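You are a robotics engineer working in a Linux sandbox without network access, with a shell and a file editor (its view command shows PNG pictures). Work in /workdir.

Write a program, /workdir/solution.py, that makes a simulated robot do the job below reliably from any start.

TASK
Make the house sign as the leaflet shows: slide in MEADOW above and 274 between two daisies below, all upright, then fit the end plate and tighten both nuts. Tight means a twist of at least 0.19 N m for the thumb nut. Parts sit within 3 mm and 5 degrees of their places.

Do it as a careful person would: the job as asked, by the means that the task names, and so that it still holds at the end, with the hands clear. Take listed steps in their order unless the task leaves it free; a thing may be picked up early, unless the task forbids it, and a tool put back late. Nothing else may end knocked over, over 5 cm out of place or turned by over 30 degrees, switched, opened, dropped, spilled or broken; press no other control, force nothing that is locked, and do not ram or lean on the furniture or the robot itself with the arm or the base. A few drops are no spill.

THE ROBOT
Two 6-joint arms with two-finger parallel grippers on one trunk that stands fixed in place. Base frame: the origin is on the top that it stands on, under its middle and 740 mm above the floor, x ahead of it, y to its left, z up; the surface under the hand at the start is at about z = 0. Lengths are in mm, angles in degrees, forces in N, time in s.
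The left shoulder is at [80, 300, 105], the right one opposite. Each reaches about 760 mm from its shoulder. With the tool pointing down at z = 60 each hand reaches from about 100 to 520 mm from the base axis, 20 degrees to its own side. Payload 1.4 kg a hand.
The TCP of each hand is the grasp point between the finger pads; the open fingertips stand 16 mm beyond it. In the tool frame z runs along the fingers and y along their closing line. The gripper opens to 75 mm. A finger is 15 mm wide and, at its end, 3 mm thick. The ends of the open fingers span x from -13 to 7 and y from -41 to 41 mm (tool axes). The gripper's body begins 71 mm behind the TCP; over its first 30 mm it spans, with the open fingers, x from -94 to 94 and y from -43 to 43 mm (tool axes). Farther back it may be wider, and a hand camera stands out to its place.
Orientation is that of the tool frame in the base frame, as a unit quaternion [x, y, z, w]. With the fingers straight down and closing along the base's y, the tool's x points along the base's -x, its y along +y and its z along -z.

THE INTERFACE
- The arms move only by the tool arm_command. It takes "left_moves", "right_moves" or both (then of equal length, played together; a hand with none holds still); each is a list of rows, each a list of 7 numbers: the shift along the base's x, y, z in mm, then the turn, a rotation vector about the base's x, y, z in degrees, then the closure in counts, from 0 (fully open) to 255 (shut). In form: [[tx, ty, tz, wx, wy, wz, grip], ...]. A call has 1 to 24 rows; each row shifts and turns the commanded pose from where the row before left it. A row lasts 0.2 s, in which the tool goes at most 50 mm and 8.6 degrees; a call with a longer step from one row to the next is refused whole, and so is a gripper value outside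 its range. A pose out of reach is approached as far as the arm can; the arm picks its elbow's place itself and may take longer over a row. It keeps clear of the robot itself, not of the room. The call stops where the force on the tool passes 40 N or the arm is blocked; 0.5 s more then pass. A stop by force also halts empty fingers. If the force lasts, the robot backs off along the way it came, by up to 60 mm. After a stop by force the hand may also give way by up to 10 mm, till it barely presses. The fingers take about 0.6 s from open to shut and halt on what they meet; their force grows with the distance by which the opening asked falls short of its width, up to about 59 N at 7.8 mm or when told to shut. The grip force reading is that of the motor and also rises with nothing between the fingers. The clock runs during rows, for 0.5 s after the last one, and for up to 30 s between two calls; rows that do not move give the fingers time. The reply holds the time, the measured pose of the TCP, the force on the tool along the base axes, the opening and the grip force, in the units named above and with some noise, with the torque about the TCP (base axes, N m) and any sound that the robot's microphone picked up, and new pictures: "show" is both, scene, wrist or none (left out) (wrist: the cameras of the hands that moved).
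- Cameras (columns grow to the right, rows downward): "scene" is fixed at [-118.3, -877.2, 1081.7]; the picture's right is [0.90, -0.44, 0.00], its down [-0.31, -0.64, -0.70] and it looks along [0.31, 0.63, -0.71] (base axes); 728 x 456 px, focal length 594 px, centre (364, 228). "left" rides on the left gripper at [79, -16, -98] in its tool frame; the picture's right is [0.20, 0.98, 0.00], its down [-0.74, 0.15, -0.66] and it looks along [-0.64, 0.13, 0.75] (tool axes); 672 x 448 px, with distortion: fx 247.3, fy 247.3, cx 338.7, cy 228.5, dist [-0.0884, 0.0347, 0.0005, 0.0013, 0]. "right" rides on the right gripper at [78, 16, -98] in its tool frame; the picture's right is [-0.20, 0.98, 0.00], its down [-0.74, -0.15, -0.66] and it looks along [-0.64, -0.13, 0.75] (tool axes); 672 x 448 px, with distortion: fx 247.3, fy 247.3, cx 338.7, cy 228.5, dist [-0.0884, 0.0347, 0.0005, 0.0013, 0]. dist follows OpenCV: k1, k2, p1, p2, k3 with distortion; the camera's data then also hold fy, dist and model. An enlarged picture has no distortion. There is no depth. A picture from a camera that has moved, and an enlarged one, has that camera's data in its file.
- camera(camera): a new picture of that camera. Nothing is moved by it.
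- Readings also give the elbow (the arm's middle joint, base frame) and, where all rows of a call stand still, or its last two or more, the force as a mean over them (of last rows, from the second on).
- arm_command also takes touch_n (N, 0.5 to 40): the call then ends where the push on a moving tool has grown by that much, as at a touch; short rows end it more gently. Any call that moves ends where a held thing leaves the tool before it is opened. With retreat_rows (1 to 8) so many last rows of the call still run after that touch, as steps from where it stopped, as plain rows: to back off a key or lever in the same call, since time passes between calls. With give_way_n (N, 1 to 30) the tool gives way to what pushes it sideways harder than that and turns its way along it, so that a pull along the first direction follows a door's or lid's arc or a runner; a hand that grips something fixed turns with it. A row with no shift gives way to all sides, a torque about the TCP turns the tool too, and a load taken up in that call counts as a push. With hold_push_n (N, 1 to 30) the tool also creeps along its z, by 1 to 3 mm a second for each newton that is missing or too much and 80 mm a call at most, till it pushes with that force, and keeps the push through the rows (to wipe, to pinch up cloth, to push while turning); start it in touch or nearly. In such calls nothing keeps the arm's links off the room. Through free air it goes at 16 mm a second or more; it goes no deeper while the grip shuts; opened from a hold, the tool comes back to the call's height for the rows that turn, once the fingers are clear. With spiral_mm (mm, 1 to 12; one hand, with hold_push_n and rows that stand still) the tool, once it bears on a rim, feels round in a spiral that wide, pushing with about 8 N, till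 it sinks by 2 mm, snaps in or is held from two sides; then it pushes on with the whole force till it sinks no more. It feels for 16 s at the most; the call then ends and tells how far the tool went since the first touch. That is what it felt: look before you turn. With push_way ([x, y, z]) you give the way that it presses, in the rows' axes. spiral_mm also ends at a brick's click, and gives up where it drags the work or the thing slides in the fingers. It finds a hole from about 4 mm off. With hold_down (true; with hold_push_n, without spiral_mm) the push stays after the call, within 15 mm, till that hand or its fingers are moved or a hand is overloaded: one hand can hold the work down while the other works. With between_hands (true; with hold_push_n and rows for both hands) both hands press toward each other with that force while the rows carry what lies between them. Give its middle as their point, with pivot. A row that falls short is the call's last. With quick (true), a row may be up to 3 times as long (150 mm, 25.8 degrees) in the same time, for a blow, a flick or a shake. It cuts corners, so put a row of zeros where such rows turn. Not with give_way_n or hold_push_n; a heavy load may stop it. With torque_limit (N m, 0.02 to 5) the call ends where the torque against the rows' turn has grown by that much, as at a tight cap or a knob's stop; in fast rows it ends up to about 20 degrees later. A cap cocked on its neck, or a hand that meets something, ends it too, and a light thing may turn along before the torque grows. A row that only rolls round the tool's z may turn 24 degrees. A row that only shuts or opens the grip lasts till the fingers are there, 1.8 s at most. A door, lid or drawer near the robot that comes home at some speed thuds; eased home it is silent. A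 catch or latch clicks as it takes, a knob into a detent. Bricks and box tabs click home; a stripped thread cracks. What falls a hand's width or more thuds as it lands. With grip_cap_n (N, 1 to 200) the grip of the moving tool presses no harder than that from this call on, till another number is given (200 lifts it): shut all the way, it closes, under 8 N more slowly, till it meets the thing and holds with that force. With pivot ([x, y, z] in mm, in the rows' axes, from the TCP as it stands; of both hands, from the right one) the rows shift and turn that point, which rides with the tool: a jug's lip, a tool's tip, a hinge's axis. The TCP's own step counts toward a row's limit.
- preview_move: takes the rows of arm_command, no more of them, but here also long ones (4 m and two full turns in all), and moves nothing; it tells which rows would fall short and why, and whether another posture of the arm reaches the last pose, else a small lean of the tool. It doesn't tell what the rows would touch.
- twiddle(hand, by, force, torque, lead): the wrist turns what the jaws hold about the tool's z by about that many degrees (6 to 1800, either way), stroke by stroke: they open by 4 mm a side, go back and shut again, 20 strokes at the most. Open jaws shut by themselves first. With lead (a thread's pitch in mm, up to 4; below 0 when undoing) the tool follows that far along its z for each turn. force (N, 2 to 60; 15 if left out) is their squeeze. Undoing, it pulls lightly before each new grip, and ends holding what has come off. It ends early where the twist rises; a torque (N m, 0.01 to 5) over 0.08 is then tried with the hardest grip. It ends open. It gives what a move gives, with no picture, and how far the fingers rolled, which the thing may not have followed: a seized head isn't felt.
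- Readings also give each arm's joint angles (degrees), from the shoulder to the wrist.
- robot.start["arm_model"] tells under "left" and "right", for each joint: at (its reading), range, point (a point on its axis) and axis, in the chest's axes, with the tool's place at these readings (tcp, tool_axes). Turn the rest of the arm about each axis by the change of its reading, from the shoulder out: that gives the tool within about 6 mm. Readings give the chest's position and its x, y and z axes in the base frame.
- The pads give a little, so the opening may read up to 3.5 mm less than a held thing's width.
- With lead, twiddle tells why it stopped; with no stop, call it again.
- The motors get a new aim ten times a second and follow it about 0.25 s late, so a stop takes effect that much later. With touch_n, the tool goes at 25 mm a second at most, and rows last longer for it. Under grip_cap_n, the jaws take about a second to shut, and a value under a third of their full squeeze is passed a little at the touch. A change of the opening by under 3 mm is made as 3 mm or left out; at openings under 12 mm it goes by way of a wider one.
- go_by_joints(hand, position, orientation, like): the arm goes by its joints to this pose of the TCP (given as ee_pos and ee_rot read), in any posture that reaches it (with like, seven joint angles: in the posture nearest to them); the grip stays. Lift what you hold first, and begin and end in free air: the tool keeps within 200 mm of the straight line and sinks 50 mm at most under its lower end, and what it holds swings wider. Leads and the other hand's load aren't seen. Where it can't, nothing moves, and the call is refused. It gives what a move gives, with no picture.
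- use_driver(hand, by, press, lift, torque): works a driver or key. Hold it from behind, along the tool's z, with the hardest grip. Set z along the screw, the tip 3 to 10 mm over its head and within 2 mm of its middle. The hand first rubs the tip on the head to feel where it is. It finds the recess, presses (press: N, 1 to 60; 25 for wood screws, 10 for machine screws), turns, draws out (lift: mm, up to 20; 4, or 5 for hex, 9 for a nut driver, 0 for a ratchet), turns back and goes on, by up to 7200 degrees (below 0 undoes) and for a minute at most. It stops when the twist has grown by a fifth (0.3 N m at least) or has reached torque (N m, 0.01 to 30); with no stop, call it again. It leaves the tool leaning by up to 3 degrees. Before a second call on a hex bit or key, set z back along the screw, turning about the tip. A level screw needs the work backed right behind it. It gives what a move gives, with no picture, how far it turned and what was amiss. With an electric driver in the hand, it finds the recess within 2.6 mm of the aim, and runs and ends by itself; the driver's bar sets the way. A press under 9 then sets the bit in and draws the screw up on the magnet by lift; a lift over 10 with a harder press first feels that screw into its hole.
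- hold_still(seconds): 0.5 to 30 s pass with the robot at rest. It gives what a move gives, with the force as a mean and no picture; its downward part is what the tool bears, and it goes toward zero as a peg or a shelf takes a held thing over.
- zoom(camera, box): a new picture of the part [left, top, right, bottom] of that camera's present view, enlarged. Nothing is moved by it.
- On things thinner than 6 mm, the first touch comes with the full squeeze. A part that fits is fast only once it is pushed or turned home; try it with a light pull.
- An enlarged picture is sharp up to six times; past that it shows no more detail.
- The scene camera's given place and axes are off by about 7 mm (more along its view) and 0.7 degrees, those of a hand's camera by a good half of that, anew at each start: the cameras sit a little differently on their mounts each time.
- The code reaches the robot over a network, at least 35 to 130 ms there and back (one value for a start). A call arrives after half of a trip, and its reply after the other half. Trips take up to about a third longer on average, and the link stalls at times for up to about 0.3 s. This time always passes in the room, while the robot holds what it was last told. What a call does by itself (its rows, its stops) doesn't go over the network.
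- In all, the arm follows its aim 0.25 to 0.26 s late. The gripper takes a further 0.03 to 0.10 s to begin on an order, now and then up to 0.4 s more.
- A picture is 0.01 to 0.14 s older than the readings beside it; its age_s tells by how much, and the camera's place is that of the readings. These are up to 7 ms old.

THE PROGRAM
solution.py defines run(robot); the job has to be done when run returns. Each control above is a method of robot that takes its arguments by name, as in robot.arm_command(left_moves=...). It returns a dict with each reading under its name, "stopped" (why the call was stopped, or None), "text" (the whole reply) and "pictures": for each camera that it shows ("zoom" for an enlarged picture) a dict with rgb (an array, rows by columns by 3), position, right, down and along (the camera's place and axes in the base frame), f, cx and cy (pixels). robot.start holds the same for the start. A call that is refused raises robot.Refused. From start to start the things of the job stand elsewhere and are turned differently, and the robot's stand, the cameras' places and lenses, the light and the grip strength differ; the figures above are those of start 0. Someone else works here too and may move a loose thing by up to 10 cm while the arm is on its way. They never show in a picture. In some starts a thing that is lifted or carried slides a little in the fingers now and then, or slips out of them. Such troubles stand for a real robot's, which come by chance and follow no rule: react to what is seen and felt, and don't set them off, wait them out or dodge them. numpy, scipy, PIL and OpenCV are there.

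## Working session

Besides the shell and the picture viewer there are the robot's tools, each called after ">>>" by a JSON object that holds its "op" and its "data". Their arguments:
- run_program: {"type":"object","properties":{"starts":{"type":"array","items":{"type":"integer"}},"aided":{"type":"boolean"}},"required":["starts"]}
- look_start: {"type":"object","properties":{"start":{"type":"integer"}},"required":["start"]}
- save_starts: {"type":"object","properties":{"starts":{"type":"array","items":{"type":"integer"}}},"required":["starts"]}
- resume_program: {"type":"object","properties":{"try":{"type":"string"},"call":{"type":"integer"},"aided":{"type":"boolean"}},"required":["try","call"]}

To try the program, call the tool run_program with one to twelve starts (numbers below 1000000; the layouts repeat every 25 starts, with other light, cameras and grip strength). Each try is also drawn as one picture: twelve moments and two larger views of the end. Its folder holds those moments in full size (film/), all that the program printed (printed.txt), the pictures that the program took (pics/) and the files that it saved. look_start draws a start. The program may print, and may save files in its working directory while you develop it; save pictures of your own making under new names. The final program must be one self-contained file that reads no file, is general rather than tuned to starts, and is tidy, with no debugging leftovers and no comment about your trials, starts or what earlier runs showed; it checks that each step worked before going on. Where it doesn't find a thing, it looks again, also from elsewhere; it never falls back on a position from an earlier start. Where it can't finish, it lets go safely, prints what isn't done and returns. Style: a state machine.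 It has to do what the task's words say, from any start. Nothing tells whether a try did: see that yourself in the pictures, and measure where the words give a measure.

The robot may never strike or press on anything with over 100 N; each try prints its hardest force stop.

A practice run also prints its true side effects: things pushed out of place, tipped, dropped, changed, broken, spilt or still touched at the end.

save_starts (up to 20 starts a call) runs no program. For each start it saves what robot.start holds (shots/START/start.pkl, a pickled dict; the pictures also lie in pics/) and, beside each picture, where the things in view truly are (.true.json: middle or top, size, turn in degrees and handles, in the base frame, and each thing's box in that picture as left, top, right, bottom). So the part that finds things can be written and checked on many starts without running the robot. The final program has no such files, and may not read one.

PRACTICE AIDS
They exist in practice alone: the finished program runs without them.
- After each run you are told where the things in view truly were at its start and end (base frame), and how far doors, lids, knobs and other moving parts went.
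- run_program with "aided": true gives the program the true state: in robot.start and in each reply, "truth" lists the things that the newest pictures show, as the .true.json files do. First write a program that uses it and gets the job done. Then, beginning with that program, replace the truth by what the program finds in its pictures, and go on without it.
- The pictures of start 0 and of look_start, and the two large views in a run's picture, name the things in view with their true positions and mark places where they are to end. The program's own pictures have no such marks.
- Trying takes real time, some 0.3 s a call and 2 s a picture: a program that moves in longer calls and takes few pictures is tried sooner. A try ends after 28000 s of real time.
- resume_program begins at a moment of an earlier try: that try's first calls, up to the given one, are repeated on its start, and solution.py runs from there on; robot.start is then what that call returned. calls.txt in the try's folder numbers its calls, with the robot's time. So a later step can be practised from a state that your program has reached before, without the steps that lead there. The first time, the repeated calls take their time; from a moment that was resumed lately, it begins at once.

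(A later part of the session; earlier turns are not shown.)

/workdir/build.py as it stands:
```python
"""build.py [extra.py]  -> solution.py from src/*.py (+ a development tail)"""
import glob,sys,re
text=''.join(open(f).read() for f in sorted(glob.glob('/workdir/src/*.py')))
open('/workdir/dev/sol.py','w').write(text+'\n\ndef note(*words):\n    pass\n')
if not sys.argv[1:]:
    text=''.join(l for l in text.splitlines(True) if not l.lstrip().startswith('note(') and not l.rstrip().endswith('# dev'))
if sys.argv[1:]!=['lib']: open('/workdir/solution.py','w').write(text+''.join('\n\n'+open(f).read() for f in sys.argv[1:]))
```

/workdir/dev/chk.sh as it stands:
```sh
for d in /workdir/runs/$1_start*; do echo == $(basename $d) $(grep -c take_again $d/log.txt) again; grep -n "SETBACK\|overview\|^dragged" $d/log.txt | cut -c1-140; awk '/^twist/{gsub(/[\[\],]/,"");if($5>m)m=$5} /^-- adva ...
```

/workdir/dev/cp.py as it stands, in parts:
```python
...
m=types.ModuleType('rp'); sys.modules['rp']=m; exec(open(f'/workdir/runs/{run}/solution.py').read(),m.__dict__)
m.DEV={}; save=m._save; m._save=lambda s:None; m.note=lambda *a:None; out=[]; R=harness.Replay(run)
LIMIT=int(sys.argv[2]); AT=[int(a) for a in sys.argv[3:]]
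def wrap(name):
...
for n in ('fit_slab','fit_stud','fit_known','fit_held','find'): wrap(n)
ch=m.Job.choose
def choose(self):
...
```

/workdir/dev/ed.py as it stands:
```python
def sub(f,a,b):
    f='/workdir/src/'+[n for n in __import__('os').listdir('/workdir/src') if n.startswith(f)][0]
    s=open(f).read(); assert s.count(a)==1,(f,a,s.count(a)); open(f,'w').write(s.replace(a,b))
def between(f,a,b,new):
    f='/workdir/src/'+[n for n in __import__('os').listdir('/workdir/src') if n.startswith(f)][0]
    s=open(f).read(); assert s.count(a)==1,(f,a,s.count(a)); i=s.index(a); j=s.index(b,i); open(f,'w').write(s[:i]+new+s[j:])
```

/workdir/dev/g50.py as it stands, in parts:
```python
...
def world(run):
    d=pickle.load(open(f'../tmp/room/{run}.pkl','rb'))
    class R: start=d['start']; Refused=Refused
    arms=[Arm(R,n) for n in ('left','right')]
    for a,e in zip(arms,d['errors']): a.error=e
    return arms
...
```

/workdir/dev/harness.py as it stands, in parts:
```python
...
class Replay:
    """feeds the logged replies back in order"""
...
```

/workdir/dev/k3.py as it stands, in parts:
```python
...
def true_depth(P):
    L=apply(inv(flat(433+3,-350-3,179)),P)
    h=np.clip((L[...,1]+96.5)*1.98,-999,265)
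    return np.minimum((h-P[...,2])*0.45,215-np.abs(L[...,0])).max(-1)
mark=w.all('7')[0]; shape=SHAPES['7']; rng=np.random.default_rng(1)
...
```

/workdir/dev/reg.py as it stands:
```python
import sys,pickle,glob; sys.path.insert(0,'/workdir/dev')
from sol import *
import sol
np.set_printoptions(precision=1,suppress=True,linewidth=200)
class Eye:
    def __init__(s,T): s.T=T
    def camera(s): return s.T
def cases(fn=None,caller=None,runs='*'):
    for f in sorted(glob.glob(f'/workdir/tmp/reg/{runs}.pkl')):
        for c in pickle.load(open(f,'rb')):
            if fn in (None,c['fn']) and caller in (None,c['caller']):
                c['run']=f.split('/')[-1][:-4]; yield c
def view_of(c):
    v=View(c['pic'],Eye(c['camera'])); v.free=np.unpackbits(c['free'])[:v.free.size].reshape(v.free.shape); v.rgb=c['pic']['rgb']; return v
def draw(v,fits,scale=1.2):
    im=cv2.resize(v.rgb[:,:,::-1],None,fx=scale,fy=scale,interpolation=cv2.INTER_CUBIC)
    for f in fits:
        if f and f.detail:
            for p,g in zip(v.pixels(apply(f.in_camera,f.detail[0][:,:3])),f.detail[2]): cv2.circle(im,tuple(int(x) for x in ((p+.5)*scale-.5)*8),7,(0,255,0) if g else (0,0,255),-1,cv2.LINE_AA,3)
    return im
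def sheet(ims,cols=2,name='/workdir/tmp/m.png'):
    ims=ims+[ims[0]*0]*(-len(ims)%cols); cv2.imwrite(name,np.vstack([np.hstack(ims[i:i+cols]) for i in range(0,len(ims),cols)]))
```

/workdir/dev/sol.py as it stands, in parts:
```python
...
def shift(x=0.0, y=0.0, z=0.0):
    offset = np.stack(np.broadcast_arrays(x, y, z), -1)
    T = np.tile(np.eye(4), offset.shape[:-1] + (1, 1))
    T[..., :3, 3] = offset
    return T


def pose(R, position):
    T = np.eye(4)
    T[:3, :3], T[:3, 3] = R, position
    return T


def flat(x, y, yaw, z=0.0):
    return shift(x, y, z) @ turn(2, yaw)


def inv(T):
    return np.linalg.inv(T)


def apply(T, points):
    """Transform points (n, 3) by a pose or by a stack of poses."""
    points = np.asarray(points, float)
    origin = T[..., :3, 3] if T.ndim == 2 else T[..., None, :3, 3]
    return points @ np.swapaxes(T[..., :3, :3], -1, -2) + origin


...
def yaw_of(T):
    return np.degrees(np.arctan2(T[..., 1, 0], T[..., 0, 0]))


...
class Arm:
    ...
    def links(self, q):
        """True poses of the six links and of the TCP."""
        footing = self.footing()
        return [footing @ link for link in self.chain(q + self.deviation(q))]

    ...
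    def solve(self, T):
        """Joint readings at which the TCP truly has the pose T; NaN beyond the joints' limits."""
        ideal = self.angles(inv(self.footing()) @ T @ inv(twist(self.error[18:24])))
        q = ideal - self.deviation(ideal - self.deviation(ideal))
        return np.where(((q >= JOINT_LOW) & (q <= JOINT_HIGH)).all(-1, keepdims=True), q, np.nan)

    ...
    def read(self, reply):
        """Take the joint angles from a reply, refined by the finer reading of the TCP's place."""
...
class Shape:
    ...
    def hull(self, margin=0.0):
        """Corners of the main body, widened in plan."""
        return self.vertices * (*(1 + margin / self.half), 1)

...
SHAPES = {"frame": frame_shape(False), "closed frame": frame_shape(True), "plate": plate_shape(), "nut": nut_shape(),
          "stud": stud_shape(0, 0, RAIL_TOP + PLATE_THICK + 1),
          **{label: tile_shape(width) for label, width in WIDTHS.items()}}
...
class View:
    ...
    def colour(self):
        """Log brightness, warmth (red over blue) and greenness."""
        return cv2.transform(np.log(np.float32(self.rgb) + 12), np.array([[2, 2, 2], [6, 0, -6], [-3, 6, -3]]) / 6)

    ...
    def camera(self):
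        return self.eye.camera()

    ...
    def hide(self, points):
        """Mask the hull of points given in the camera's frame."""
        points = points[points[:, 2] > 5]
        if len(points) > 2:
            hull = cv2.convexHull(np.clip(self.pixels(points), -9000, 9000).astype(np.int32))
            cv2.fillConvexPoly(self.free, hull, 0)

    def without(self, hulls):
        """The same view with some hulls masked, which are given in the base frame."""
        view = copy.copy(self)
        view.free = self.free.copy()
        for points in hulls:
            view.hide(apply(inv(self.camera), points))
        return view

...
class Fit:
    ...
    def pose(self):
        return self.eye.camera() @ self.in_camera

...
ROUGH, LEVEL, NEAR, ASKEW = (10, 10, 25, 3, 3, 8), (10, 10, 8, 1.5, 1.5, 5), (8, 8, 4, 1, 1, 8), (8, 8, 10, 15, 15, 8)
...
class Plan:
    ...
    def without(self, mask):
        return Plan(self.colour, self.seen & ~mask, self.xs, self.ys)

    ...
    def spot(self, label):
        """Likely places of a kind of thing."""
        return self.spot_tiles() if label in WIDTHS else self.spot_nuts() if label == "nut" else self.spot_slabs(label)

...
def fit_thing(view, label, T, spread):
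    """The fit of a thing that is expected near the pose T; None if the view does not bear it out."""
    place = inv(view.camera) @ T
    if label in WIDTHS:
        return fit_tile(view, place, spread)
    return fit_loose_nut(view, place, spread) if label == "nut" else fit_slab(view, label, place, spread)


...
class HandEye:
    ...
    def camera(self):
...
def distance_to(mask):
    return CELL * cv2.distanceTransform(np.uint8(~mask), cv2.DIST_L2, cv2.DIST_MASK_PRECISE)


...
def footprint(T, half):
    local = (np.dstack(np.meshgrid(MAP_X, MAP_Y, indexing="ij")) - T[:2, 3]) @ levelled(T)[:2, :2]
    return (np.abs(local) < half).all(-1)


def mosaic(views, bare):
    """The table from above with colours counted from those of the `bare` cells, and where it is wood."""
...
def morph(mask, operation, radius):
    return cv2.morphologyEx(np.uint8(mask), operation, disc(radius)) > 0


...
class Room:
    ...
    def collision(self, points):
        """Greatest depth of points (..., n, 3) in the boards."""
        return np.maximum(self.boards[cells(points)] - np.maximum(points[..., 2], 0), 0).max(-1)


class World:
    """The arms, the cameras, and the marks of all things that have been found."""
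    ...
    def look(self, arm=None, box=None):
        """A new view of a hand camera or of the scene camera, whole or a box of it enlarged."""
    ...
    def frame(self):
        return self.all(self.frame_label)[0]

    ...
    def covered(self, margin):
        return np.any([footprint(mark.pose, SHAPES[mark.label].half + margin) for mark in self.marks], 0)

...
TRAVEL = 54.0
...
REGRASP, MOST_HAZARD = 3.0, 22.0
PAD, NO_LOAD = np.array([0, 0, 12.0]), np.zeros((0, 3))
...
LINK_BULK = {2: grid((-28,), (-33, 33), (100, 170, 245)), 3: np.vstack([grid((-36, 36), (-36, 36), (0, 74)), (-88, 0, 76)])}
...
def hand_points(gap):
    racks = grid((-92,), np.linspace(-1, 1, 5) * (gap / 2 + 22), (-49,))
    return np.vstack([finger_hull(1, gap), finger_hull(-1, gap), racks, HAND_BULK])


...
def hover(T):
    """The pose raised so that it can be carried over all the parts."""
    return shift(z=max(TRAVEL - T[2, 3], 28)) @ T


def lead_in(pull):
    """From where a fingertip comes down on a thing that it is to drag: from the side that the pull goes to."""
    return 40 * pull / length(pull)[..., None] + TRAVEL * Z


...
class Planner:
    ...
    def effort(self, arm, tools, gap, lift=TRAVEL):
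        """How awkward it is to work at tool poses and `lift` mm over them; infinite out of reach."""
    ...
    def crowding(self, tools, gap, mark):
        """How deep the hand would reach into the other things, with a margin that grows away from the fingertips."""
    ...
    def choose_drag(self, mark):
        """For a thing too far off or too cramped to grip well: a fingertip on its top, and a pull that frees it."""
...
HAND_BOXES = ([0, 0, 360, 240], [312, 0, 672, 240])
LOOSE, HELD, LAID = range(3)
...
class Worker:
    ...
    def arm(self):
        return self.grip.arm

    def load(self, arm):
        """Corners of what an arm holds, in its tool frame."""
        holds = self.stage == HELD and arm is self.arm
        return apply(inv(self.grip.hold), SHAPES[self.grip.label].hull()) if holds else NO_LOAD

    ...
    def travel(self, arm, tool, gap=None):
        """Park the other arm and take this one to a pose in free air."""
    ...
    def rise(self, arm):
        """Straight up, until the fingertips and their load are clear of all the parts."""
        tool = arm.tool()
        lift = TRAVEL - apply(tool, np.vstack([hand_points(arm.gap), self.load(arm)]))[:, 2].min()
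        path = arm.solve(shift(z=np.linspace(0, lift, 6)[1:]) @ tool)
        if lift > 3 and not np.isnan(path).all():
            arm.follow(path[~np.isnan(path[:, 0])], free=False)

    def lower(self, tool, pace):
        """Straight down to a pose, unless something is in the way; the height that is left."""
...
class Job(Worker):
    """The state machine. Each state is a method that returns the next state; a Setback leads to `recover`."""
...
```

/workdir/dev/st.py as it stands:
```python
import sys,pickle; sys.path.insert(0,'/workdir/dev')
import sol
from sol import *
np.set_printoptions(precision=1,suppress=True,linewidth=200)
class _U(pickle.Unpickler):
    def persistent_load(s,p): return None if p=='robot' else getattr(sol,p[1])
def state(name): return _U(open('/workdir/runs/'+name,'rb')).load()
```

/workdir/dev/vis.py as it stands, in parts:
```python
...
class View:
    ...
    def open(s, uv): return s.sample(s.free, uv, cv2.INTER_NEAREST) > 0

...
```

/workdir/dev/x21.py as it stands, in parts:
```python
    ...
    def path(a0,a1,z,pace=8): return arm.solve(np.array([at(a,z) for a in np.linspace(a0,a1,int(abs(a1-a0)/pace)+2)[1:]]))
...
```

View /workdir/tmp/m.png

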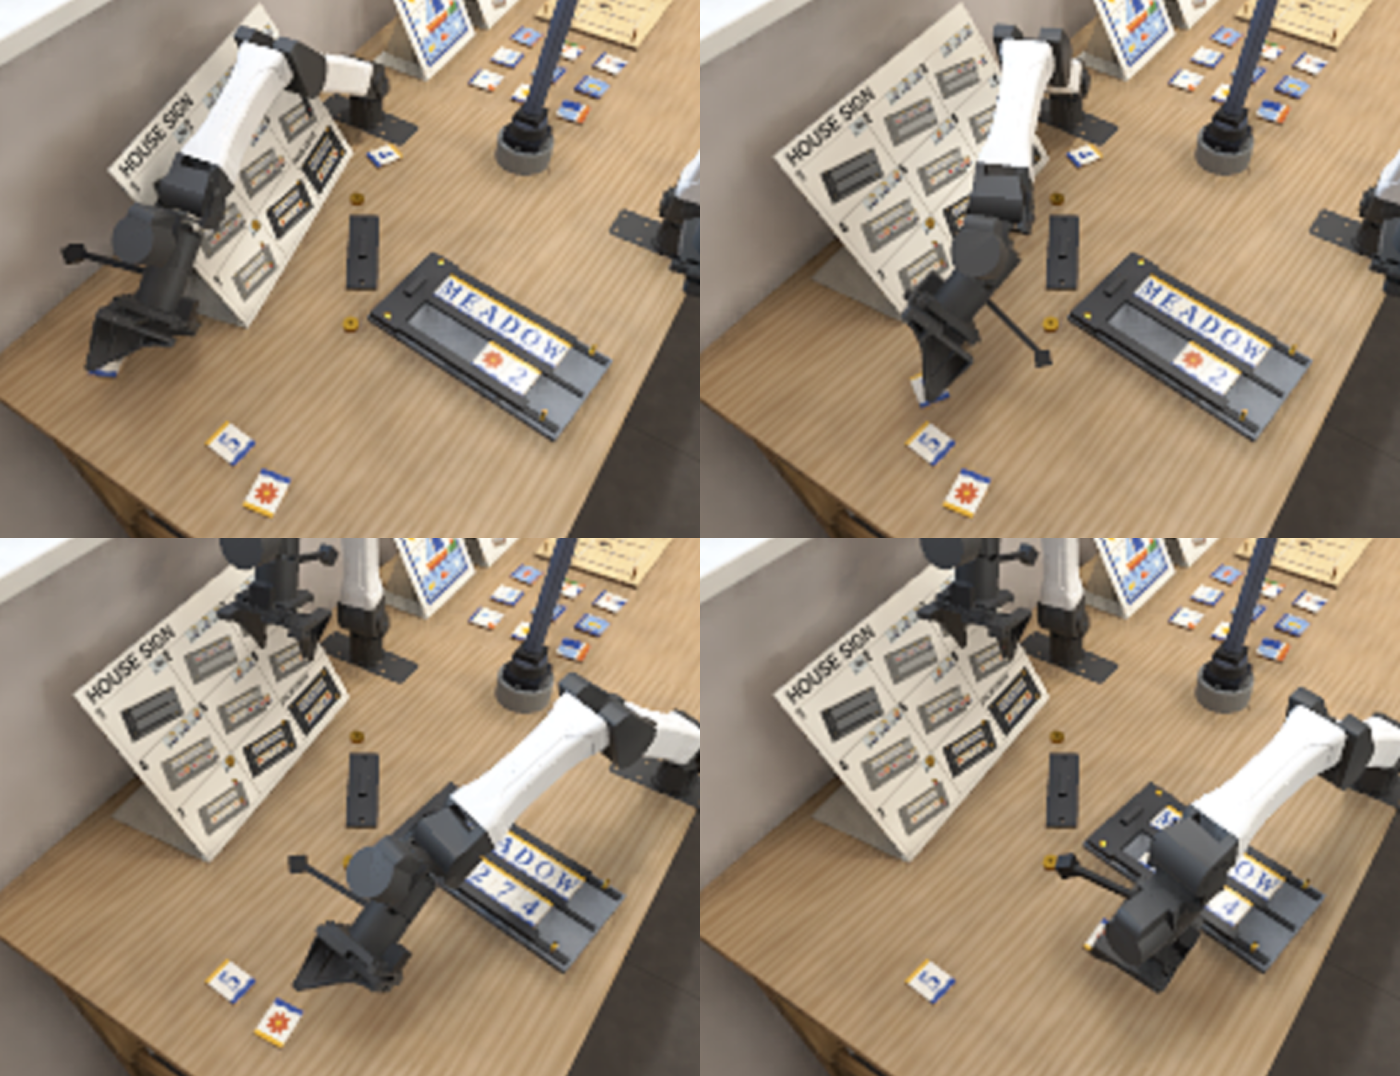

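```bash
cd /workdir/dev; cat > k5.py <<'E'
from k3 import *
sol.note=lambda *a:None
g,pull=p.choose_drag(mark); arm=g.arm; print(pull, g.gap)
H=hand_points(g.gap)
for pull in [pull]+[np.array([x,y,0.]) for x,y in ((-70,165),(-40,150),(-25,150),(-15,120),(-5,100))]:
    T=shift(*np.linspace(0,pull,9).T)@mark.pose@g.hold; q=arm.solve(shift(z=-4)@T); ok=~np.isnan(q[:,0]); links=arm.links(q[ok])
    pts=np.concatenate([apply(links[-1],H)]+[apply(links[k],b) for k,b in LINK_BULK.items()],-2)
    print(pull[:2],'\n  elbow',q[:,2],'\n  col',room.collision(pts),'\n  td ',true_depth(pts),'\n  eff',p.effort(arm,T,g.gap,10),'\n  crowd',p.crowding(T,g.gap,mark))
    T=shift(*np.linspace(0,lead_in(pull),5).T)@mark.pose@g.hold; q=arm.solve(T); links=arm.links(q[~np.isnan(q[:,0])]); print('  lead td',true_depth(apply(links[-1],H)),q[:,2])
E
python k5.py
sed -e "s#m.DEV={};#m.DEV={'state':os.environ['STATE']} if 'STATE' in os.environ else {};#" -i cp.py
cat >> cp.py <<'E'
E
python - <<'E'
s=open('cp.py').read()
s=s.replace("ch=m.Job.choose","""tio=m.World.take_in_others
def take_in_others(self,views,labels):
    if self.room and len(labels)==1:
        pickle.dump(dict(views=[dict(pic=dict(rgb=v.rgb,f=v.focal[0],fy=v.focal[1],cx=v.centre[0]+.5,cy=v.centre[1]+.5,dist=v.distortion),free=np.packbits(v.free),camera=v.camera) for v in views],bare=self.plain_wood,covered=self.covered(3)),open(f'/workdir/tmp/overview_{run}.pkl','wb'))
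    return tio(self,views,labels)
m.World.take_in_others=take_in_others
ch=m.Job.choose""")
s=s.replace("R=harness.Replay(run)","R=harness.Replay(run)\nif 'STATE' in os.environ: R.calls=[None]*int(os.environ['STATE'].split('_')[-1][:-4])+R.calls")
open('cp.py','w').write(s)
E
time STATE=035_start62/state_410.pkl python cp.py 038_start62 760 603 666
```

```text
[[ 0.3  0.3 -0.5 -2.8  1.1 -2.6]
 [-0.1 -0.2 -0.3 -0.9 -0.3  0. ]
 [ 0.   0.  -0.2  0.2  0.5  0.3]] [ -0.   -0.1  -0.1   0.1  -0.   -0.  -17.6   0.5   0.1  -0.1  -0.3   0. ]
[('frame', array([401.8, 136.7])), ('4', array([ 138.8, -212.7])), ('daisy', array([761. ,  13.8])), ('5', array([733.7, -70.3])), ('7', array([ 725.6, -306.2])), ('plate', array([ 392.3, -193.2])), ('nut', array([ 546.6, -173. ])), ('nut', array([ 264.8, -191.8]))]
[-71.1 186.9  -0. ] 75.0
[-71.1 186.9] 
  elbow [40.8 46.5 50.6 53.4 55.3 56.4 56.7 56.3 55.1] 
  col [31.1 38.7 39.9 18.9  0.   0.   0.   0.   0. ] 
  td  [   1.8    2.9   -2.7   -4.7  -17.3  -38.   -58.6  -79.3 -100. ] 
  eff [3.8 4.3 4.2 1.  0.3 0.2 0.2 0.2 0.2] 
  crowd [0. 0. 0. 0. 0. 0. 0. 0. 0.]
  lead td [  0.   -2.7  -3.  -10.1  -6.4] [40.  39.9 39.1 37.7 35.5]
[-70. 165.] 
  elbow [40.8 46.7 51.  54.3 56.8 58.6 59.7 60.2 60.2] 
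  col [31.1 49.2 50.4 39.9  0.   0.   0.   0.   0. ] 
  td  [  1.8   2.7  -3.1   2.6 -12.  -25.8 -44.  -62.2 -80.5] 
  eff [3.8 6.9 7.2 4.3 0.3 0.3 0.2 0.2 0.2] 
  crowd [0. 0. 0. 0. 0. 0. 0. 0. 0.]
  lead td [ 0.  -2.3 -2.7 -9.1 -5. ] [40.  40.2 39.9 38.9 37.3]
[-40. 150.] 
  elbow [40.8 43.7 45.8 47.1 47.9 48.1 47.7 46.8 45.2] 
  col [31.1 28.2  7.2 18.9  0.   0.   0.   0.   0. ] 
  td  [  1.8  -1.1  -3.6  -5.3  -9.2 -21.8 -34.3 -50.9 -67.6] 
  eff [3.8 2.5 0.4 0.9 0.2 0.2 0.2 0.2 0.2] 
  crowd [0. 0. 0. 0. 0. 0. 0. 0. 0.]
  lead td [  0.   -3.6  -3.5 -13.1 -10.3] [40.  38.8 36.9 34.  29.7]
[-25. 150.] 
  elbow [40.8 42.  42.5 42.3 41.5 40.  37.7 34.2 28.7] 
  col [31.1 28.2  7.2  0.   0.   0.   0.   0.   0. ] 
  td  [  1.8  -2.9  -5.3 -10.9  -9.3 -25.9 -34.5 -51.2 -67.8] 
  eff [3.8 2.7 0.5 0.4 0.5 1.  2.1 5.2 inf] 
  crowd [0. 0. 0. 0. 0. 0. 0. 0. 0.]
  lead td [  0.   -4.6  -3.9 -15.8] [40.  37.7 34.5 29.7  nan]
[-15. 120.] 
  elbow [40.8 41.2 41.1 40.7 39.8 38.3 36.3 33.5 29.5] 
  col [31.1 38.7  7.2  0.   0.   0.   0.   0.   0. ] 
  td  [  1.8  -4.3  -2.1 -10.3 -12.7 -10.6 -22.7 -33.5 -41.2] 
  eff [3.8 4.8 0.8 0.8 1.1 1.7 3.1 5.9 inf] 
  crowd [0. 0. 0. 0. 0. 0. 0. 0. 0.]
  lead td [  0.   -5.   -4.1 -16.8] [40.  37.3 33.4 27.3  nan]
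[ -5. 100.] 
  elbow [40.8 40.2 39.3 38.  36.3 34.1 31.1 26.8  nan] 
  col [31.1 38.7 17.7  0.   0.   0.   0.   0. ] 
  td  [  1.8  -5.5  -4.7  -5.8 -14.8 -17.1 -16.2 -20.5] 
  eff [3.8 5.1 2.  2.  3.1 5.3 inf inf inf] 
  crowd [0. 0. 0. 0. 0. 0. 0. 0. 0.]
  lead td [ 0.  -5.7 -5. ] [40.  36.4 31.2  nan  nan]
limit
038_start62 95 ['log.txt', 'state_603.pkl', 'state_666.pkl']
real	3m35.578s
user	2m37.378s
sys	0m4.097s
```

```bash
cd /workdir/dev; cp /tmp/rp_038_start62/state_6*.pkl ../runs/038_start62/; cat > k6.py <<'E'
from reg import *
d=pickle.load(open('/workdir/tmp/overview_038_start62.pkl','rb')); views=[view_of(c) for c in d['views']]
plan,wood=mosaic(views,d['bare']); off=distance_to(morph(wood,cv2.MORPH_OPEN,12))>98
true=flat(379,147.5,81)
if __name__=='__main__':
  places=plan.without(d['covered']|off).spot('frame'); print([(T[:2,3],int(yaw_of(T))) for T in places])
  for T in [true]+places[:2]+places[len(places)//2:][:1]:
    print(T[:2,3],yaw_of(T),[f and '%.2f/%d'%(f.share,f.count) for f in [fit_thing(v,'frame',T,LEVEL) for v in views] if f])
  im=np.clip(plan.colour[...,1]*250+128,0,255).astype(np.uint8); im2=np.clip(plan.colour[...,0]*200+128,0,255).astype(np.uint8)
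  cv2.imwrite('../tmp/m.png',cv2.resize(np.vstack([im*~(d['covered']|off),im2]),None,fx=2.5,fy=2.5,interpolation=0))
E
python k6.py
```

```text
[(array([ 695., -525.]), 5), (array([-25., 380.]), 175), (array([-125.,  320.]), 59), (array([-100.,  355.]), 65), (array([ -20., -485.]), 125), (array([-115.,  -10.]), 20), (array([ 695., -525.]), -175), (array([-25., 380.]), -5), (array([-125.,  320.]), -120), (array([-100.,  355.]), -115), (array([ -20., -485.]), -55), (array([-115.,  -10.]), -160)]
[379.  147.5] 81.0 ['0.87/321', '0.88/654', '0.82/641', '0.73/330', '0.81/602', '0.81/517', '0.70/248', '0.74/274', '0.89/652', '0.88/390', '0.85/494', '0.95/447', '0.95/251', '0.97/402', '0.97/346']
[ 695. -525.] 5.0 []
[-25. 380.] 175.0 []
[ 695. -525.] -175.0 []
```

View /workdir/tmp/m.png

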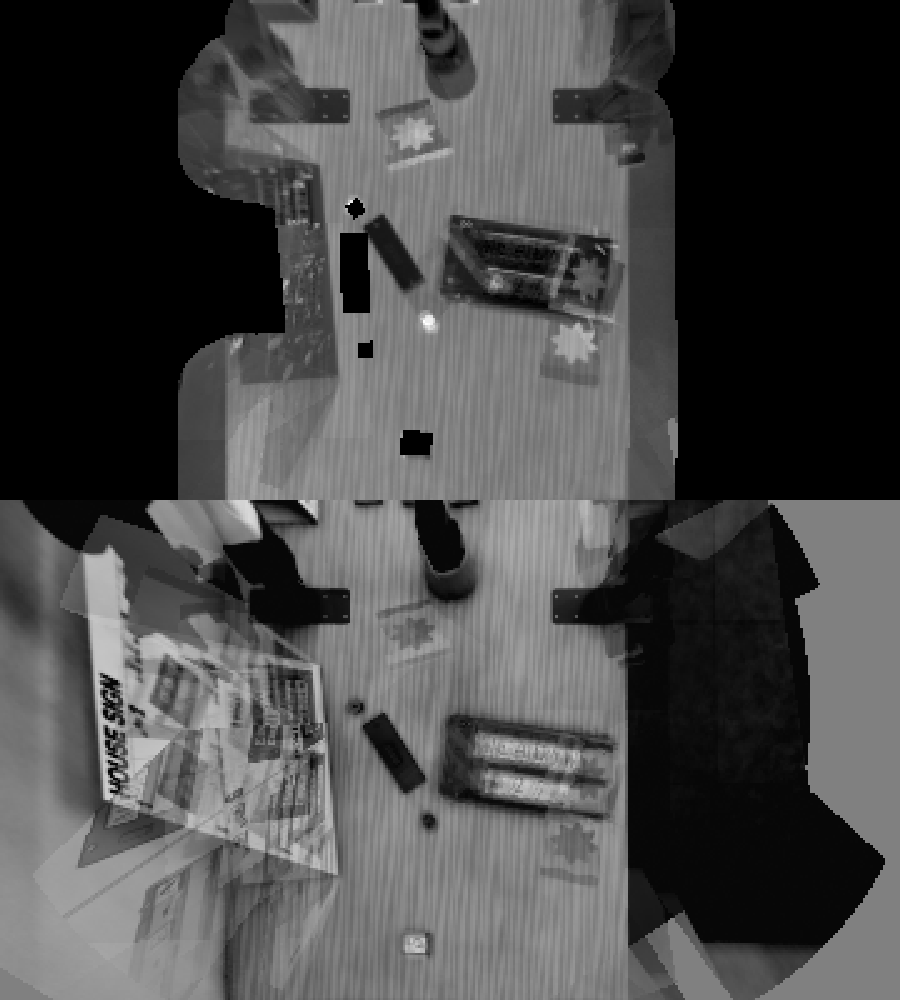

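```bash
cd /workdir; cat > /tmp/e2.py <<'E'
import sys; sys.path.insert(0,'/workdir/dev')
from ed import sub, between
sub('f','''            off_table = distance_to(morph(wood, cv2.MORPH_OPEN, 12)) > SHAPES[label].half.min() + 20
            places = plan.without(self.covered(3) | off_table).spot(label) if missing > 0 else []
''','''            too_far = distance_to(morph(wood, cv2.MORPH_OPEN, 12)) > SHAPES[label].half.min() + 20
            if label in self.last_seen:
                too_far |= ~footprint(self.last_seen[label], SHAPES[label].half + 130)
            places = plan.without(self.covered(3) | too_far).spot(label) if missing > 0 else []
''')
sub('g','''    def effort(self, arm, tools, gap, lift=TRAVEL):''','''    def effort(self, arm, tools, gap, lift=TRAVEL, caution=1):''')
sub('g','''np.where(hazard < MOST_HAZARD, hazard, np.inf)''','''np.where(hazard < MOST_HAZARD, caution * hazard, np.inf)''')
sub('g','''            cost = self.effort(arm, mark.pose @ holds, gap, 10) + self.crowding(mark.pose @ holds, gap, mark) + leans / 30
''','''            cost = self.effort(arm, mark.pose @ holds, gap, 10, 4) + self.crowding(mark.pose @ holds, gap, mark) + leans / 30
''')
sub('g','''        cost += spans / 120 + (bearings / 100) ** 2 + self.effort(grip.arm, trails @ grip.hold, grip.gap, 10).max(0)
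''','''        cost += spans / 120 + (bearings / 100) ** 2 + self.effort(grip.arm, trails @ grip.hold, grip.gap, 10, 4).max(0)
        cost += self.crowding(shift(z=-8) @ trails @ grip.hold, grip.gap, mark).max(0)
''')
sub('i','''        pressed = shift(z=-min(6 + 3 * self.visits["drag"], 15)) @ tool
''','''        pressed = shift(z=-15) @ tool
''')
between('i','''        if self.stage == HELD:
            self.grip.fits_frame = False
            with attempt:''','''            with attempt:
                tool = self.arm.tool()''','''        if self.stage == HELD:
            with attempt:
                self.rise(self.arm)
                self.travel(self.arm, hover(self.mark.pose) @ self.grip.hold)
''')
sub('i','''                self.lower(shift(z=-apply(tool, self.load(self.arm))[:, 2].min()) @ tool, pace=6)''','''                self.lower(shift(z=-apply(tool, self.load(self.arm))[:, 2].min()) @ tool, pace=6)''')
sub('i','''"""Put down what is held, and tell what is not done."""''','''"""Put what is held back where it was taken from, and tell what is not done."""''')
E
python /tmp/e2.py; python build.py lib; cd dev; cat > k7.py <<'E'
from k6 import *
far=off|~footprint(flat(401.8,136.7,84),SHAPES['frame'].half+130)
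places=plan.without(d['covered']|far).spot('frame'); print([(T[:2,3],int(yaw_of(T))) for T in places])
for T in places:
    print(T[:2,3],yaw_of(T),[f and '%.2f/%d'%(f.share,f.count) for f in [fit_thing(v,'frame',T,LEVEL) for v in views] if f])
E
python k7.py & python k5.py | sed -n 5,16p; wait
```

```text
[-73.7 185.9  -0. ] 75.0
[-73.7 185.9] 
  elbow [40.  45.5 49.2 51.8 53.5 54.3 54.2 53.4 51.7] 
  col [10.4  5.   0.3  0.   0.   0.   0.   0.   0. ] 
  td  [  -6.2   -4.1   -1.2  -19.3  -30.2  -50.7  -71.3  -91.9 -112.4] 
  eff [1.8 0.6 0.3 0.2 0.2 0.2 0.2 0.2 0.2] 
  crowd [0. 0. 0. 0. 0. 0. 0. 0. 0.]
  lead td [ -6.2  -2.4  -6.1  -8.9 -17.5] [39.3 39.1 38.3 36.9 34.6]
[-70. 165.] 
  elbow [40.  45.4 49.4 52.3 54.3 55.7 56.4 56.5 56. ] 
  col [10.4 15.5 10.8  0.3  0.   0.   0.   0.   0. ] 
  td  [ -6.2  -3.9  -2.2 -13.3 -20.9 -39.1 -57.4 -75.6 -93.8] 
[(array([395., 115.]), 65), (array([340., 395.]), 160), (array([380., 410.]), 175), (array([415., 385.]), 75), (array([ 340., -130.]), 5), (array([395., 115.]), -115), (array([340., 395.]), -20), (array([380., 410.]), -5), (array([415., 385.]), -105), (array([ 340., -130.]), -175)]
[395. 115.] 65.0 []
[340. 395.] 160.0 []
[380. 410.] 175.0 []
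[415. 385.] 75.0 []
[ 340. -130.] 5.0 []
[395. 115.] -115.00000000000003 []
[340. 395.] -20.000000000000014 []
[380. 410.] -5.000000000000009 []
[415. 385.] -105.00000000000001 []
[ 340. -130.] -175.0 []
```

```bash
cd /workdir; cat > /tmp/e3.py <<'E'
import sys; sys.path.insert(0,'/workdir/dev')
from ed import sub, between
sub('h','''    def load(self, arm):
        """Corners of what an arm holds, in its tool frame."""
        holds = self.stage == HELD and arm is self.arm
        return apply(inv(self.grip.hold), SHAPES[self.grip.label].hull()) if holds else NO_LOAD''','''    def load(self, arm, margin=0):
        """Corners of what an arm holds, in its tool frame."""
        holds = self.stage == HELD and arm is self.arm
        return apply(inv(self.grip.hold), SHAPES[self.grip.label].hull(margin)) if holds else NO_LOAD''')
sub('h','''            wide.append(self.world.look(arm))
            close += [self.world.look(arm, part) for part in HAND_BOXES]
''','''            views = [self.world.look(arm, part).without([apply(arm.tool(), self.load(arm, 5))]) for part in (None, *HAND_BOXES)]
            wide, close = wide + views[:1], close + views[1:]
''')
E
python /tmp/e3.py; python build.py lib; cd dev; cat > k7.py <<'E'
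from k6 import *
from st import state
job=state('038_start62/state_666.pkl'); arm=job.arm; pts=apply(inv(arm.mount),job.load(arm,5))
print([int(v.camera[1,3]) for v in views])
for v in views:
    if v.camera[2,3]<600 and v.camera[1,3]>0: v.hide(pts)
plan,wood=mosaic(views,d['bare']); off=distance_to(morph(wood,cv2.MORPH_OPEN,12))>98
far=off|~footprint(flat(401.8,136.7,84),SHAPES['frame'].half+130)
places=plan.without(d['covered']|far).spot('frame'); print([(T[:2,3],int(yaw_of(T))) for T in places])
for T in places:
    print(T[:2,3],yaw_of(T),[f and '%.2f/%d'%(f.share,f.count) for f in [fit_thing(v,'frame',T,LEVEL) for v in views] if f])
E
python k7.py
```

```text
[327, 327, 327, 327, 246, 54, 153, 76, 246, 246, 54, 54, 153, 153, 76, 76, -248, -43, -144, -54, -248, -248, -43, -43, -144, -144, -54, -54]
[(array([385., 150.]), 80), (array([335., 240.]), 0), (array([380., 410.]), 175), (array([425.,  55.]), 175), (array([345.,  55.]), 175), (array([360., -80.]), 90), (array([385., 150.]), -100), (array([335., 240.]), 180), (array([380., 410.]), -5), (array([425.,  55.]), -5), (array([345.,  55.]), -5), (array([360., -80.]), -90)]
[385. 150.] 80.0 ['0.86/319', '0.88/655', '0.95/599', '0.93/272', '0.88/548', '0.98/495', '1.00/218', '0.94/220', '0.98/611', '0.83/374', '0.85/493', '0.92/309', '0.92/434', '0.95/251', '0.97/402', '0.91/331']
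[335. 240.] 0.0 []
[380. 410.] 175.0 []
[425.  55.] 175.0 []
[345.  55.] 175.0 []
[360. -80.] 90.0 []
[385. 150.] -100.00000000000001 ['0.73/503', '0.71/487', '0.82/230', '0.76/347', '0.97/144', '0.86/196', '0.87/394', '0.79/248', '0.79/380']
[335. 240.] 180.0 []
[380. 410.] -5.000000000000009 []
[425.  55.] -5.000000000000009 []
[345.  55.] -5.000000000000009 []
[360. -80.] -90.00000000000001 []
```

```bash
cd /workdir; echo '{"state":"035_start62/state_410.pkl"}' > dev/cfg.json; python build.py dev/tail.py
```

```text
(no output)
```

>>> {"op": "resume_program", "data": {"try": "035_start62", "call": 410}}

```text
start 62: the program ran to its end; ended at 1443 s after 493 calls; force stops 0; side effects: none; picture: runs/039_start62/film.png
truly, at the start (base frame, mm): slate sign frame middle [401.0, 136.0, 19.0], turned 84.0 degrees; letter m tile middle [213.0, 79.0, 4.0], turned 95.0 degrees; letter e tile middle [632.0, 69.0, 4.0], turned -33.0 degrees; letter a tile middle [633.0, -87.0, 4.0], turned 91.0 degrees; letter d tile middle [352.0, -97.0, 4.0], turned 130.0 degrees; letter o tile middle [742.0, 140.0, 4.0], turned -119.0 degrees; letter w tile middle [128.0, -47.0, 4.0], turned 152.0 degrees; daisy tile middle [757.0, 14.0, 4.0], turned -79.0 degrees; number two tile middle [79.0, 110.0, 4.0], turned 56.0 degrees; number seven tile middle [722.0, -302.0, 4.0], turned 116.0 degrees; number four tile middle [138.0, -210.0, 4.0], turned 65.0 degrees; daisy tile middle [218.0, -20.0, 4.0], turned 147.0 degrees; end plate middle [390.0, -192.0, 10.0], turned -89.0 degrees; thumb nut middle [543.0, -172.0, 7.0], turned -128.0 degrees; thumb nut middle [263.0, -190.0, 7.0], turned 142.0 degrees; leaflet middle [433.0, -350.0, 133.0], turned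 179.0 degrees
truly, at the end (base frame, mm): slate sign frame middle [401.0, 136.0, 19.0], turned 84.0 degrees; letter m tile middle [359.0, 52.0, 18.0], turned 84.0 degrees; letter e tile middle [363.0, 86.0, 18.0], turned 84.0 degrees; letter a tile middle [366.0, 121.0, 18.0], turned 84.0 degrees; letter d tile middle [370.0, 156.0, 18.0], turned 84.0 degrees; letter o tile middle [374.0, 190.0, 18.0], turned 84.0 degrees; letter w tile middle [377.0, 225.0, 18.0], turned 84.0 degrees; daisy tile middle [443.0, 214.0, 18.0], turned 84.0 degrees; number two tile middle [430.0, 90.0, 18.0], turned 84.0 degrees; number seven tile middle [434.0, 131.0, 18.0], turned 84.0 degrees; number four tile middle [438.0, 173.0, 18.0], turned 84.0 degrees; daisy tile middle [425.0, 48.0, 18.0], turned 84.0 degrees; end plate middle [414.0, 267.0, 28.0], turned 84.0 degrees; thumb nut middle [481.0, 259.0, 32.0], turned 138.0 degrees; thumb nut middle [348.0, 273.0, 32.0], turned 173.0 degrees; leaflet middle [434.0, -349.0, 133.0], turned 179.0 degrees
The sign is assembled and both nuts are tight.
```

```bash
cd /workdir; grep -v "^touch.* inf " runs/039_start62/log.txt | head -44 | cut -c1-160; bash dev/chk.sh 039
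```

```text
-- choose 7 #410 0s
grip left 55.00 -30 inf [ 725.6 -306.2    0. ]
touch right 75.00 12.70 1.63 46.78 -115.87 [ 12.1 -15.5] 8.86
-- approach 7 #410 7s
measure v001 1.00/142
at [-0.1 -0.2  0.9  0.   0.  -0.3]
-- drag 7 #415 17s
pressed [-73.7 185.9  -0. ] [3.9 3.1 4.5] 2.19 [2.2, 0.6, 1.0] 46.78
dragged [ 2.9 -2.7 -4.8] 1.50 [-3.7, -2.9, 0.6]
-- choose 7 #420 25s
grip right 42.00 41 7.40 [ 651.2 -126.     0. ]
-- approach 7 #420 28s
measure v002 None
SETBACK the 7 tile is not seen where it was
-- recover 7 #422 32s
-- choose 7 #423 33s
-- search 7 #423 33s
-- choose 7 #423 33s
grip left 55.00 -30 inf [ 725.9 -306.2    0. ]
touch right 75.00 14.07 -1.12 47.77 -117.75 [  6.3 -15.8] 5.52
-- approach 7 #423 40s
measure v003 None 0.99/139
-- choose 7 #426 46s
grip left 55.00 -30 inf [ 731.3 -271.1    0. ]
touch right 0 11.98 8.12 40.11 -113.30 [  4.2 -16.5] 21.33
touch right 75.00 6.58 11.67 50.55 -98.66 [  6.2 -17.7] 22.34
-- approach 7 #426 51s
measure v004 1.00/135
at [3.5 0.9 1.  0.  0.  0.3]
-- drag 7 #428 57s
pressed [-30.4  95.3  -0. ] [3.4 1.3 1.7] 1.64 [-4.7, 0.4, 1.6] 50.55
dragged [ 8.1 -5.6  1.3] 3.10 [2.8, -0.6, 1.9]
-- choose 7 #434 64s
grip left 55.00 -30 inf [ 702.6 -180.8    0. ]
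touch right 0 1.37 12.75 33.65 -108.39 [4.8 7.6] 34.63
touch right 75.00 3.50 15.53 41.80 -104.29 [4.4 7.9] 27.42
-- approach 7 #434 73s
measure v005 1.00/142
-- choose 7 #436 79s
grip left 55.00 -30 inf [ 712.3 -184.7    0. ]
touch right 0 1.59 -16.93 40.77 76.43 [8.8 2.2] 37.43
touch right 75.00 3.64 7.91 51.07 48.34 [7.1 5.6] 22.96
-- approach 7 #436 83s
measure v006 1.00/142
== 039_start62 0 again
12:dragged [ 2.9 -2.7 -4.8] 1.50 [-3.7, -2.9, 0.6]
17:SETBACK the 7 tile is not seen where it was
40:dragged [ 8.1 -5.6  1.3] 3.10 [2.8, -0.6, 1.9]
60:dragged [13.6  0.6  0.3] 3.47 [4.4, 1.1, 0.6]
109:SETBACK the 4 tile is not seen where it was
125:dragged [ -5.7 -29.7  -0.1] 7.84 [2.3, -4.2, 12.1]
180:dragged [ 7.7 -4.4  3. ] 3.28 [2.6, -0.6, -0.9]
196:dragged [12.4 -5.   2.9] 4.13 [2.1, -1.5, 1.4]
265:SETBACK the end plate does not sit well in the hand
twist 0.35; twist 0.41; 
```

```bash
cd /workdir; sed -n '100,140p;255,275p' runs/039_start62/log.txt | grep -v "^touch.* inf " | cut -c1-160;  echo '{"state":"035_start29/state_662.pkl"}' > dev/cfg.json; python build.py dev/tail.py
```

```text
push 87.00 [ 3.6 -1.1  1.6] [-2.2, 1.0, -0.4] 0.00
-- check_tile 7 #493 176s
frame v014 0.93/263 [-0.9  0.  -0.6  0.2  0.1 -0.3]
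inspect v015 0.99/78 [ 71.8 -33.6  14.4  -0.    0.    0.1] left 0
-- advance 7 #496 179s
-- choose 4 #496 179s
grip right 55.00 -30 8.00 [ 139.1 -212.7    0. ]
-- approach 4 #496 180s
measure v016 None
SETBACK the 4 tile is not seen where it was
-- recover 4 #500 185s
-- choose 4 #501 186s
-- search 4 #501 186s
around v017 0.99/141 4 [ 138.8 -211.4    1.9]
-- choose 4 #505 193s
grip right 42.00 -15 11.56 [ 138.8 -211.4    0. ]
touch left 0 0.65 -70.37 12.00 -96.31 [6.3 6.3] 57.84
touch left 75.00 2.93 -68.39 25.13 -88.86 [6.2 6.5] 50.58
touch right 0 0.34 -86.04 10.00 -120.00 [7.9 4.3] 56.47
touch right 75.00 2.32 150.64 10.14 119.94 [-0.7 -9. ] 56.36
-- approach 4 #505 202s
measure v018 1.00/142
at [ 3.4 -0.3  2.4  0.   0.  -0.1]
-- drag 4 #508 212s
pressed [ 2.1 39.9 -0. ] [1.  2.4 0.5] 0.30 [-0.4, 0.9, 17.1] 10.00
dragged [ -5.7 -29.7  -0.1] 7.84 [2.3, -4.2, 12.1]
-- choose 4 #512 218s
grip right 42.00 -15 4.79 [ 135.9 -200.6    0. ]
-- approach 4 #512 219s
measure v019 1.00/142
at [-7.8 -7.2  1.6  0.   0.   0.3]
-- grasp 4 #515 223s
lowered [-0.4  0.6  0.6] 0.14 [0.8, -0.5, 2.9]
gap 40.80 42.00
-- carry 4 #519 228s
to False [200.   0.   0.] 90.00
-- put_down 4 #520 232s
hold v020 1.00/94 [ 0.4 -0.4 -1.1 -0.6  0.2 -0. ]
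lowered [1.8 0.3 0.2] 0.44 [0.0, 0.0, 1.7]
-- choose 4 #526 238s
grip left 42.00 0 0.08 [201.9   0.4   0. ]
-- approach plate #644 426s
measure v042 0.98/149
at [0.6 1.1 0.5 0.  0.  0.1]
-- grasp plate #648 433s
lowered [-0.1  0.9  0.8] 0.36 [-0.1, 0.1, 1.4]
gap 13.50 14
-- carry plate #653 437s
to True [131.    0.   17.7] 180.00
-- lay_plate plate #654 442s
hold v043 0.98/106 [ 0.5  0.6 -9.8  2.3 -0.1 -0.2]
SETBACK the end plate does not sit well in the hand
-- recover plate #655 442s
-- choose plate #658 445s
-- carry plate #658 445s
to False [225.   0.   0.] 150.00
-- put_down plate #659 450s
hold v044 0.99/107 [-0.   0.   0.2  0.1 -0.  -0. ]
lowered [-0.6 -0.3  1.1] 0.49 [-0.3, -1.4, 2.7]
-- choose plate #665 456s
grip left 14 0 0.06 [224.2  -0.3   0. ]
-- approach plate #665 456s
```

>>> {"op": "resume_program", "data": {"try": "035_start29", "call": 662}}

```text
start 29: the program ran to its end; ended at 1414 s after 306 calls; force stops 0; side effects: none; picture: runs/040_start29/film.png
truly, at the start (base frame, mm): slate sign frame middle [254.0, 320.0, 19.0], turned -109.0 degrees; letter m tile middle [468.0, 90.0, 4.0], turned -159.0 degrees; letter e tile middle [133.0, 567.0, 4.0], turned 162.0 degrees; letter a tile middle [436.0, 707.0, 4.0], turned 75.0 degrees; letter d tile middle [496.0, 13.0, 4.0], turned -100.0 degrees; letter o tile middle [211.0, 596.0, 4.0], turned -30.0 degrees; letter w tile middle [287.0, 59.0, 4.0], turned 43.0 degrees; daisy tile middle [549.0, 674.0, 4.0], turned 78.0 degrees; number two tile middle [370.0, -15.0, 4.0], turned 151.0 degrees; number seven tile middle [457.0, 599.0, 4.0], turned 97.0 degrees; number four tile middle [177.0, 59.0, 4.0], turned -115.0 degrees; daisy tile middle [522.0, -87.0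, 4.0], turned -134.0 degrees; end plate middle [470.0, 293.0, 10.0], turned -13.0 degrees; thumb nut middle [445.0, 480.0, 7.0], turned 46.0 degrees; thumb nut middle [494.0, 158.0, 7.0], turned 158.0 degrees; sun picture tile middle [368.0, -267.0, 5.0], turned 2.0 degrees
truly, at the end (base frame, mm): slate sign frame middle [254.0, 320.0, 19.0], turned -109.0 degrees; letter m tile middle [313.0, 392.0, 18.0], turned -109.0 degrees; letter e tile middle [302.0, 360.0, 18.0], turned -109.0 degrees; letter a tile middle [290.0, 327.0, 18.0], turned -109.0 degrees; letter d tile middle [279.0, 294.0, 18.0], turned -109.0 degrees; letter o tile middle [267.0, 261.0, 18.0], turned -109.0 degrees; letter w tile middle [256.0, 228.0, 18.0], turned -109.0 degrees; daisy tile middle [195.0, 253.0, 18.0], turned -109.0 degrees; number two tile middle [236.0, 371.0, 18.0], turned -109.0 degrees; number seven tile middle [222.0, 332.0, 18.0], turned -109.0 degrees; number four tile middle [209.0, 292.0, 18.0], turned -109.0 degrees; daisy tile middle [250.0, 411.0, 18.0], turned -109.0 degrees; end plate middle [211.0, 195.0, 28.0], turned -109.0 degrees; thumb nut middle [147.0, 218.0, 32.0], turned -116.0 degrees; pennant picture tile middle [274.0, -455.0, 5.0], turned -94.0 degrees; lighthouse picture tile middle [368.0, -455.0, 5.0], turned -4.0 degrees
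The sign is assembled and both nuts are tight.
```

```bash
cd /workdir; grep -v "^touch.* inf " runs/040_start29/log.txt | head -50 | cut -c1-160; bash dev/chk.sh 040
```

```text
-- choose nut #662 833s
-- search nut #662 833s
around v001 0.96/0 standing nut [505.7 159.    0. ]
-- topple nut #667 839s
-- search nut #676 848s
around v002 0.94/90 nut [487.3 147.2   0.3]
-- choose nut #679 850s
grip left 24.50 0 1.09 [487.3 147.2   0. ]
-- approach nut #679 851s
measure v003 0.99/95
at [-0.2 -0.1  0.2  0.   0.  -0. ]
-- grasp nut #682 856s
lowered [-0.1  0.2  0.4] 0.26 [-0.8, 0.0, 0.2]
gap 23.60 24.50
-- carry nut #688 864s
to True [131.  -67.4  38. ] 180.00
-- set_nut nut #689 868s
hold v004 0.98/63 [-0.9  2.  -3.8  0.6 -0.1 -0. ]
frame v005 0.92/300 [ 0.9 -0.7  0.4  0.2  0.  -0.2]
stud v006 1.00/29 [130.2 -67.4   0. ]
over [-0.6  0.1 -0.4] 0.15
lowered [0.  0.3 2.1] 0.35 [1.0, 0.2, 4.2]
-- check_nut nut #699 881s
frame v007 0.95/285 [ 0.8 -0.6  0.4  0.2 -0.1 -0. ]
inspect v008 1.00/96 [130.1 -67.3  32.1  -0.2   0.1 180. ] left 0
-- turn_nut nut #703 884s
arc 45.00 left 0.00
lowered [ 0.4 -1.3  0.4] 0.21 [0.1, 0.7, 0.6]
gap 22.30 24.50
stroke 37.50 [ 0.8 -0.3 -0.1] [-0.21, -0.13, 0.03] [-1.1, 4.0, 2.5] 22.30
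gap 22.30 24.50
stroke 75.00 [ 2.8 -0.8 -1.2] [0.07, -0.01, 0.0] [0.8, 1.4, 2.6] 22.30
gap 23.20 24.50
stroke 112.50 [ 2.  -0.5 -0.3] [0.15, 0.05, 0.06] [0.2, 0.2, 1.4] 23.20
gap 23.60 24.50
stroke 150.00 [ 2.7 -0.9 -0.6] [0.11, -0.17, 0.01] [0.4, 0.1, 2.6] 23.60
gap 23.60 24.50
stroke 187.50 [ 0.9 -0.4 -0.3] [-0.2, 0.13, 0.03] [1.3, 2.5, 3.9] 23.60
gap 23.20 24.50
stroke 225.00 [ 1.2 -0.2  0.3] [-0.25, 0.01, 0.05] [0.1, 3.5, 3.0] 23.20
gap 22.30 24.50
stroke 262.50 [ 1.4 -0.7 -0.8] [-0.01, -0.04, 0.11] [-0.2, 0.8, 1.4] 22.30
gap 22.60 24.50
stroke 300.00 [ 1.2 -0.4 -1.1] [-0.16, 0.2, 0.04] [1.4, 1.0, 4.0] 22.30
gap 23.20 24.50
stroke 337.50 [ 1.8 -0.4 -0.9] [0.17, -0.2, 0.03] [-2.2, -0.3, 3.9] 23.20
gap 23.60 24.50
stroke 375.00 [ 1.3 -0.6 -0.7] [0.08, -0.2, 0.03] [-1.2, 0.6, 0.8] 23.60
gap 23.60 24.50
stroke 412.50 [ 1.2 -0.4 -0.1] [-0.18, -0.08, 0.04] [-0.6, 3.4, 2.9] 23.60
== 040_start29 0 again
twist 0.41; 
```

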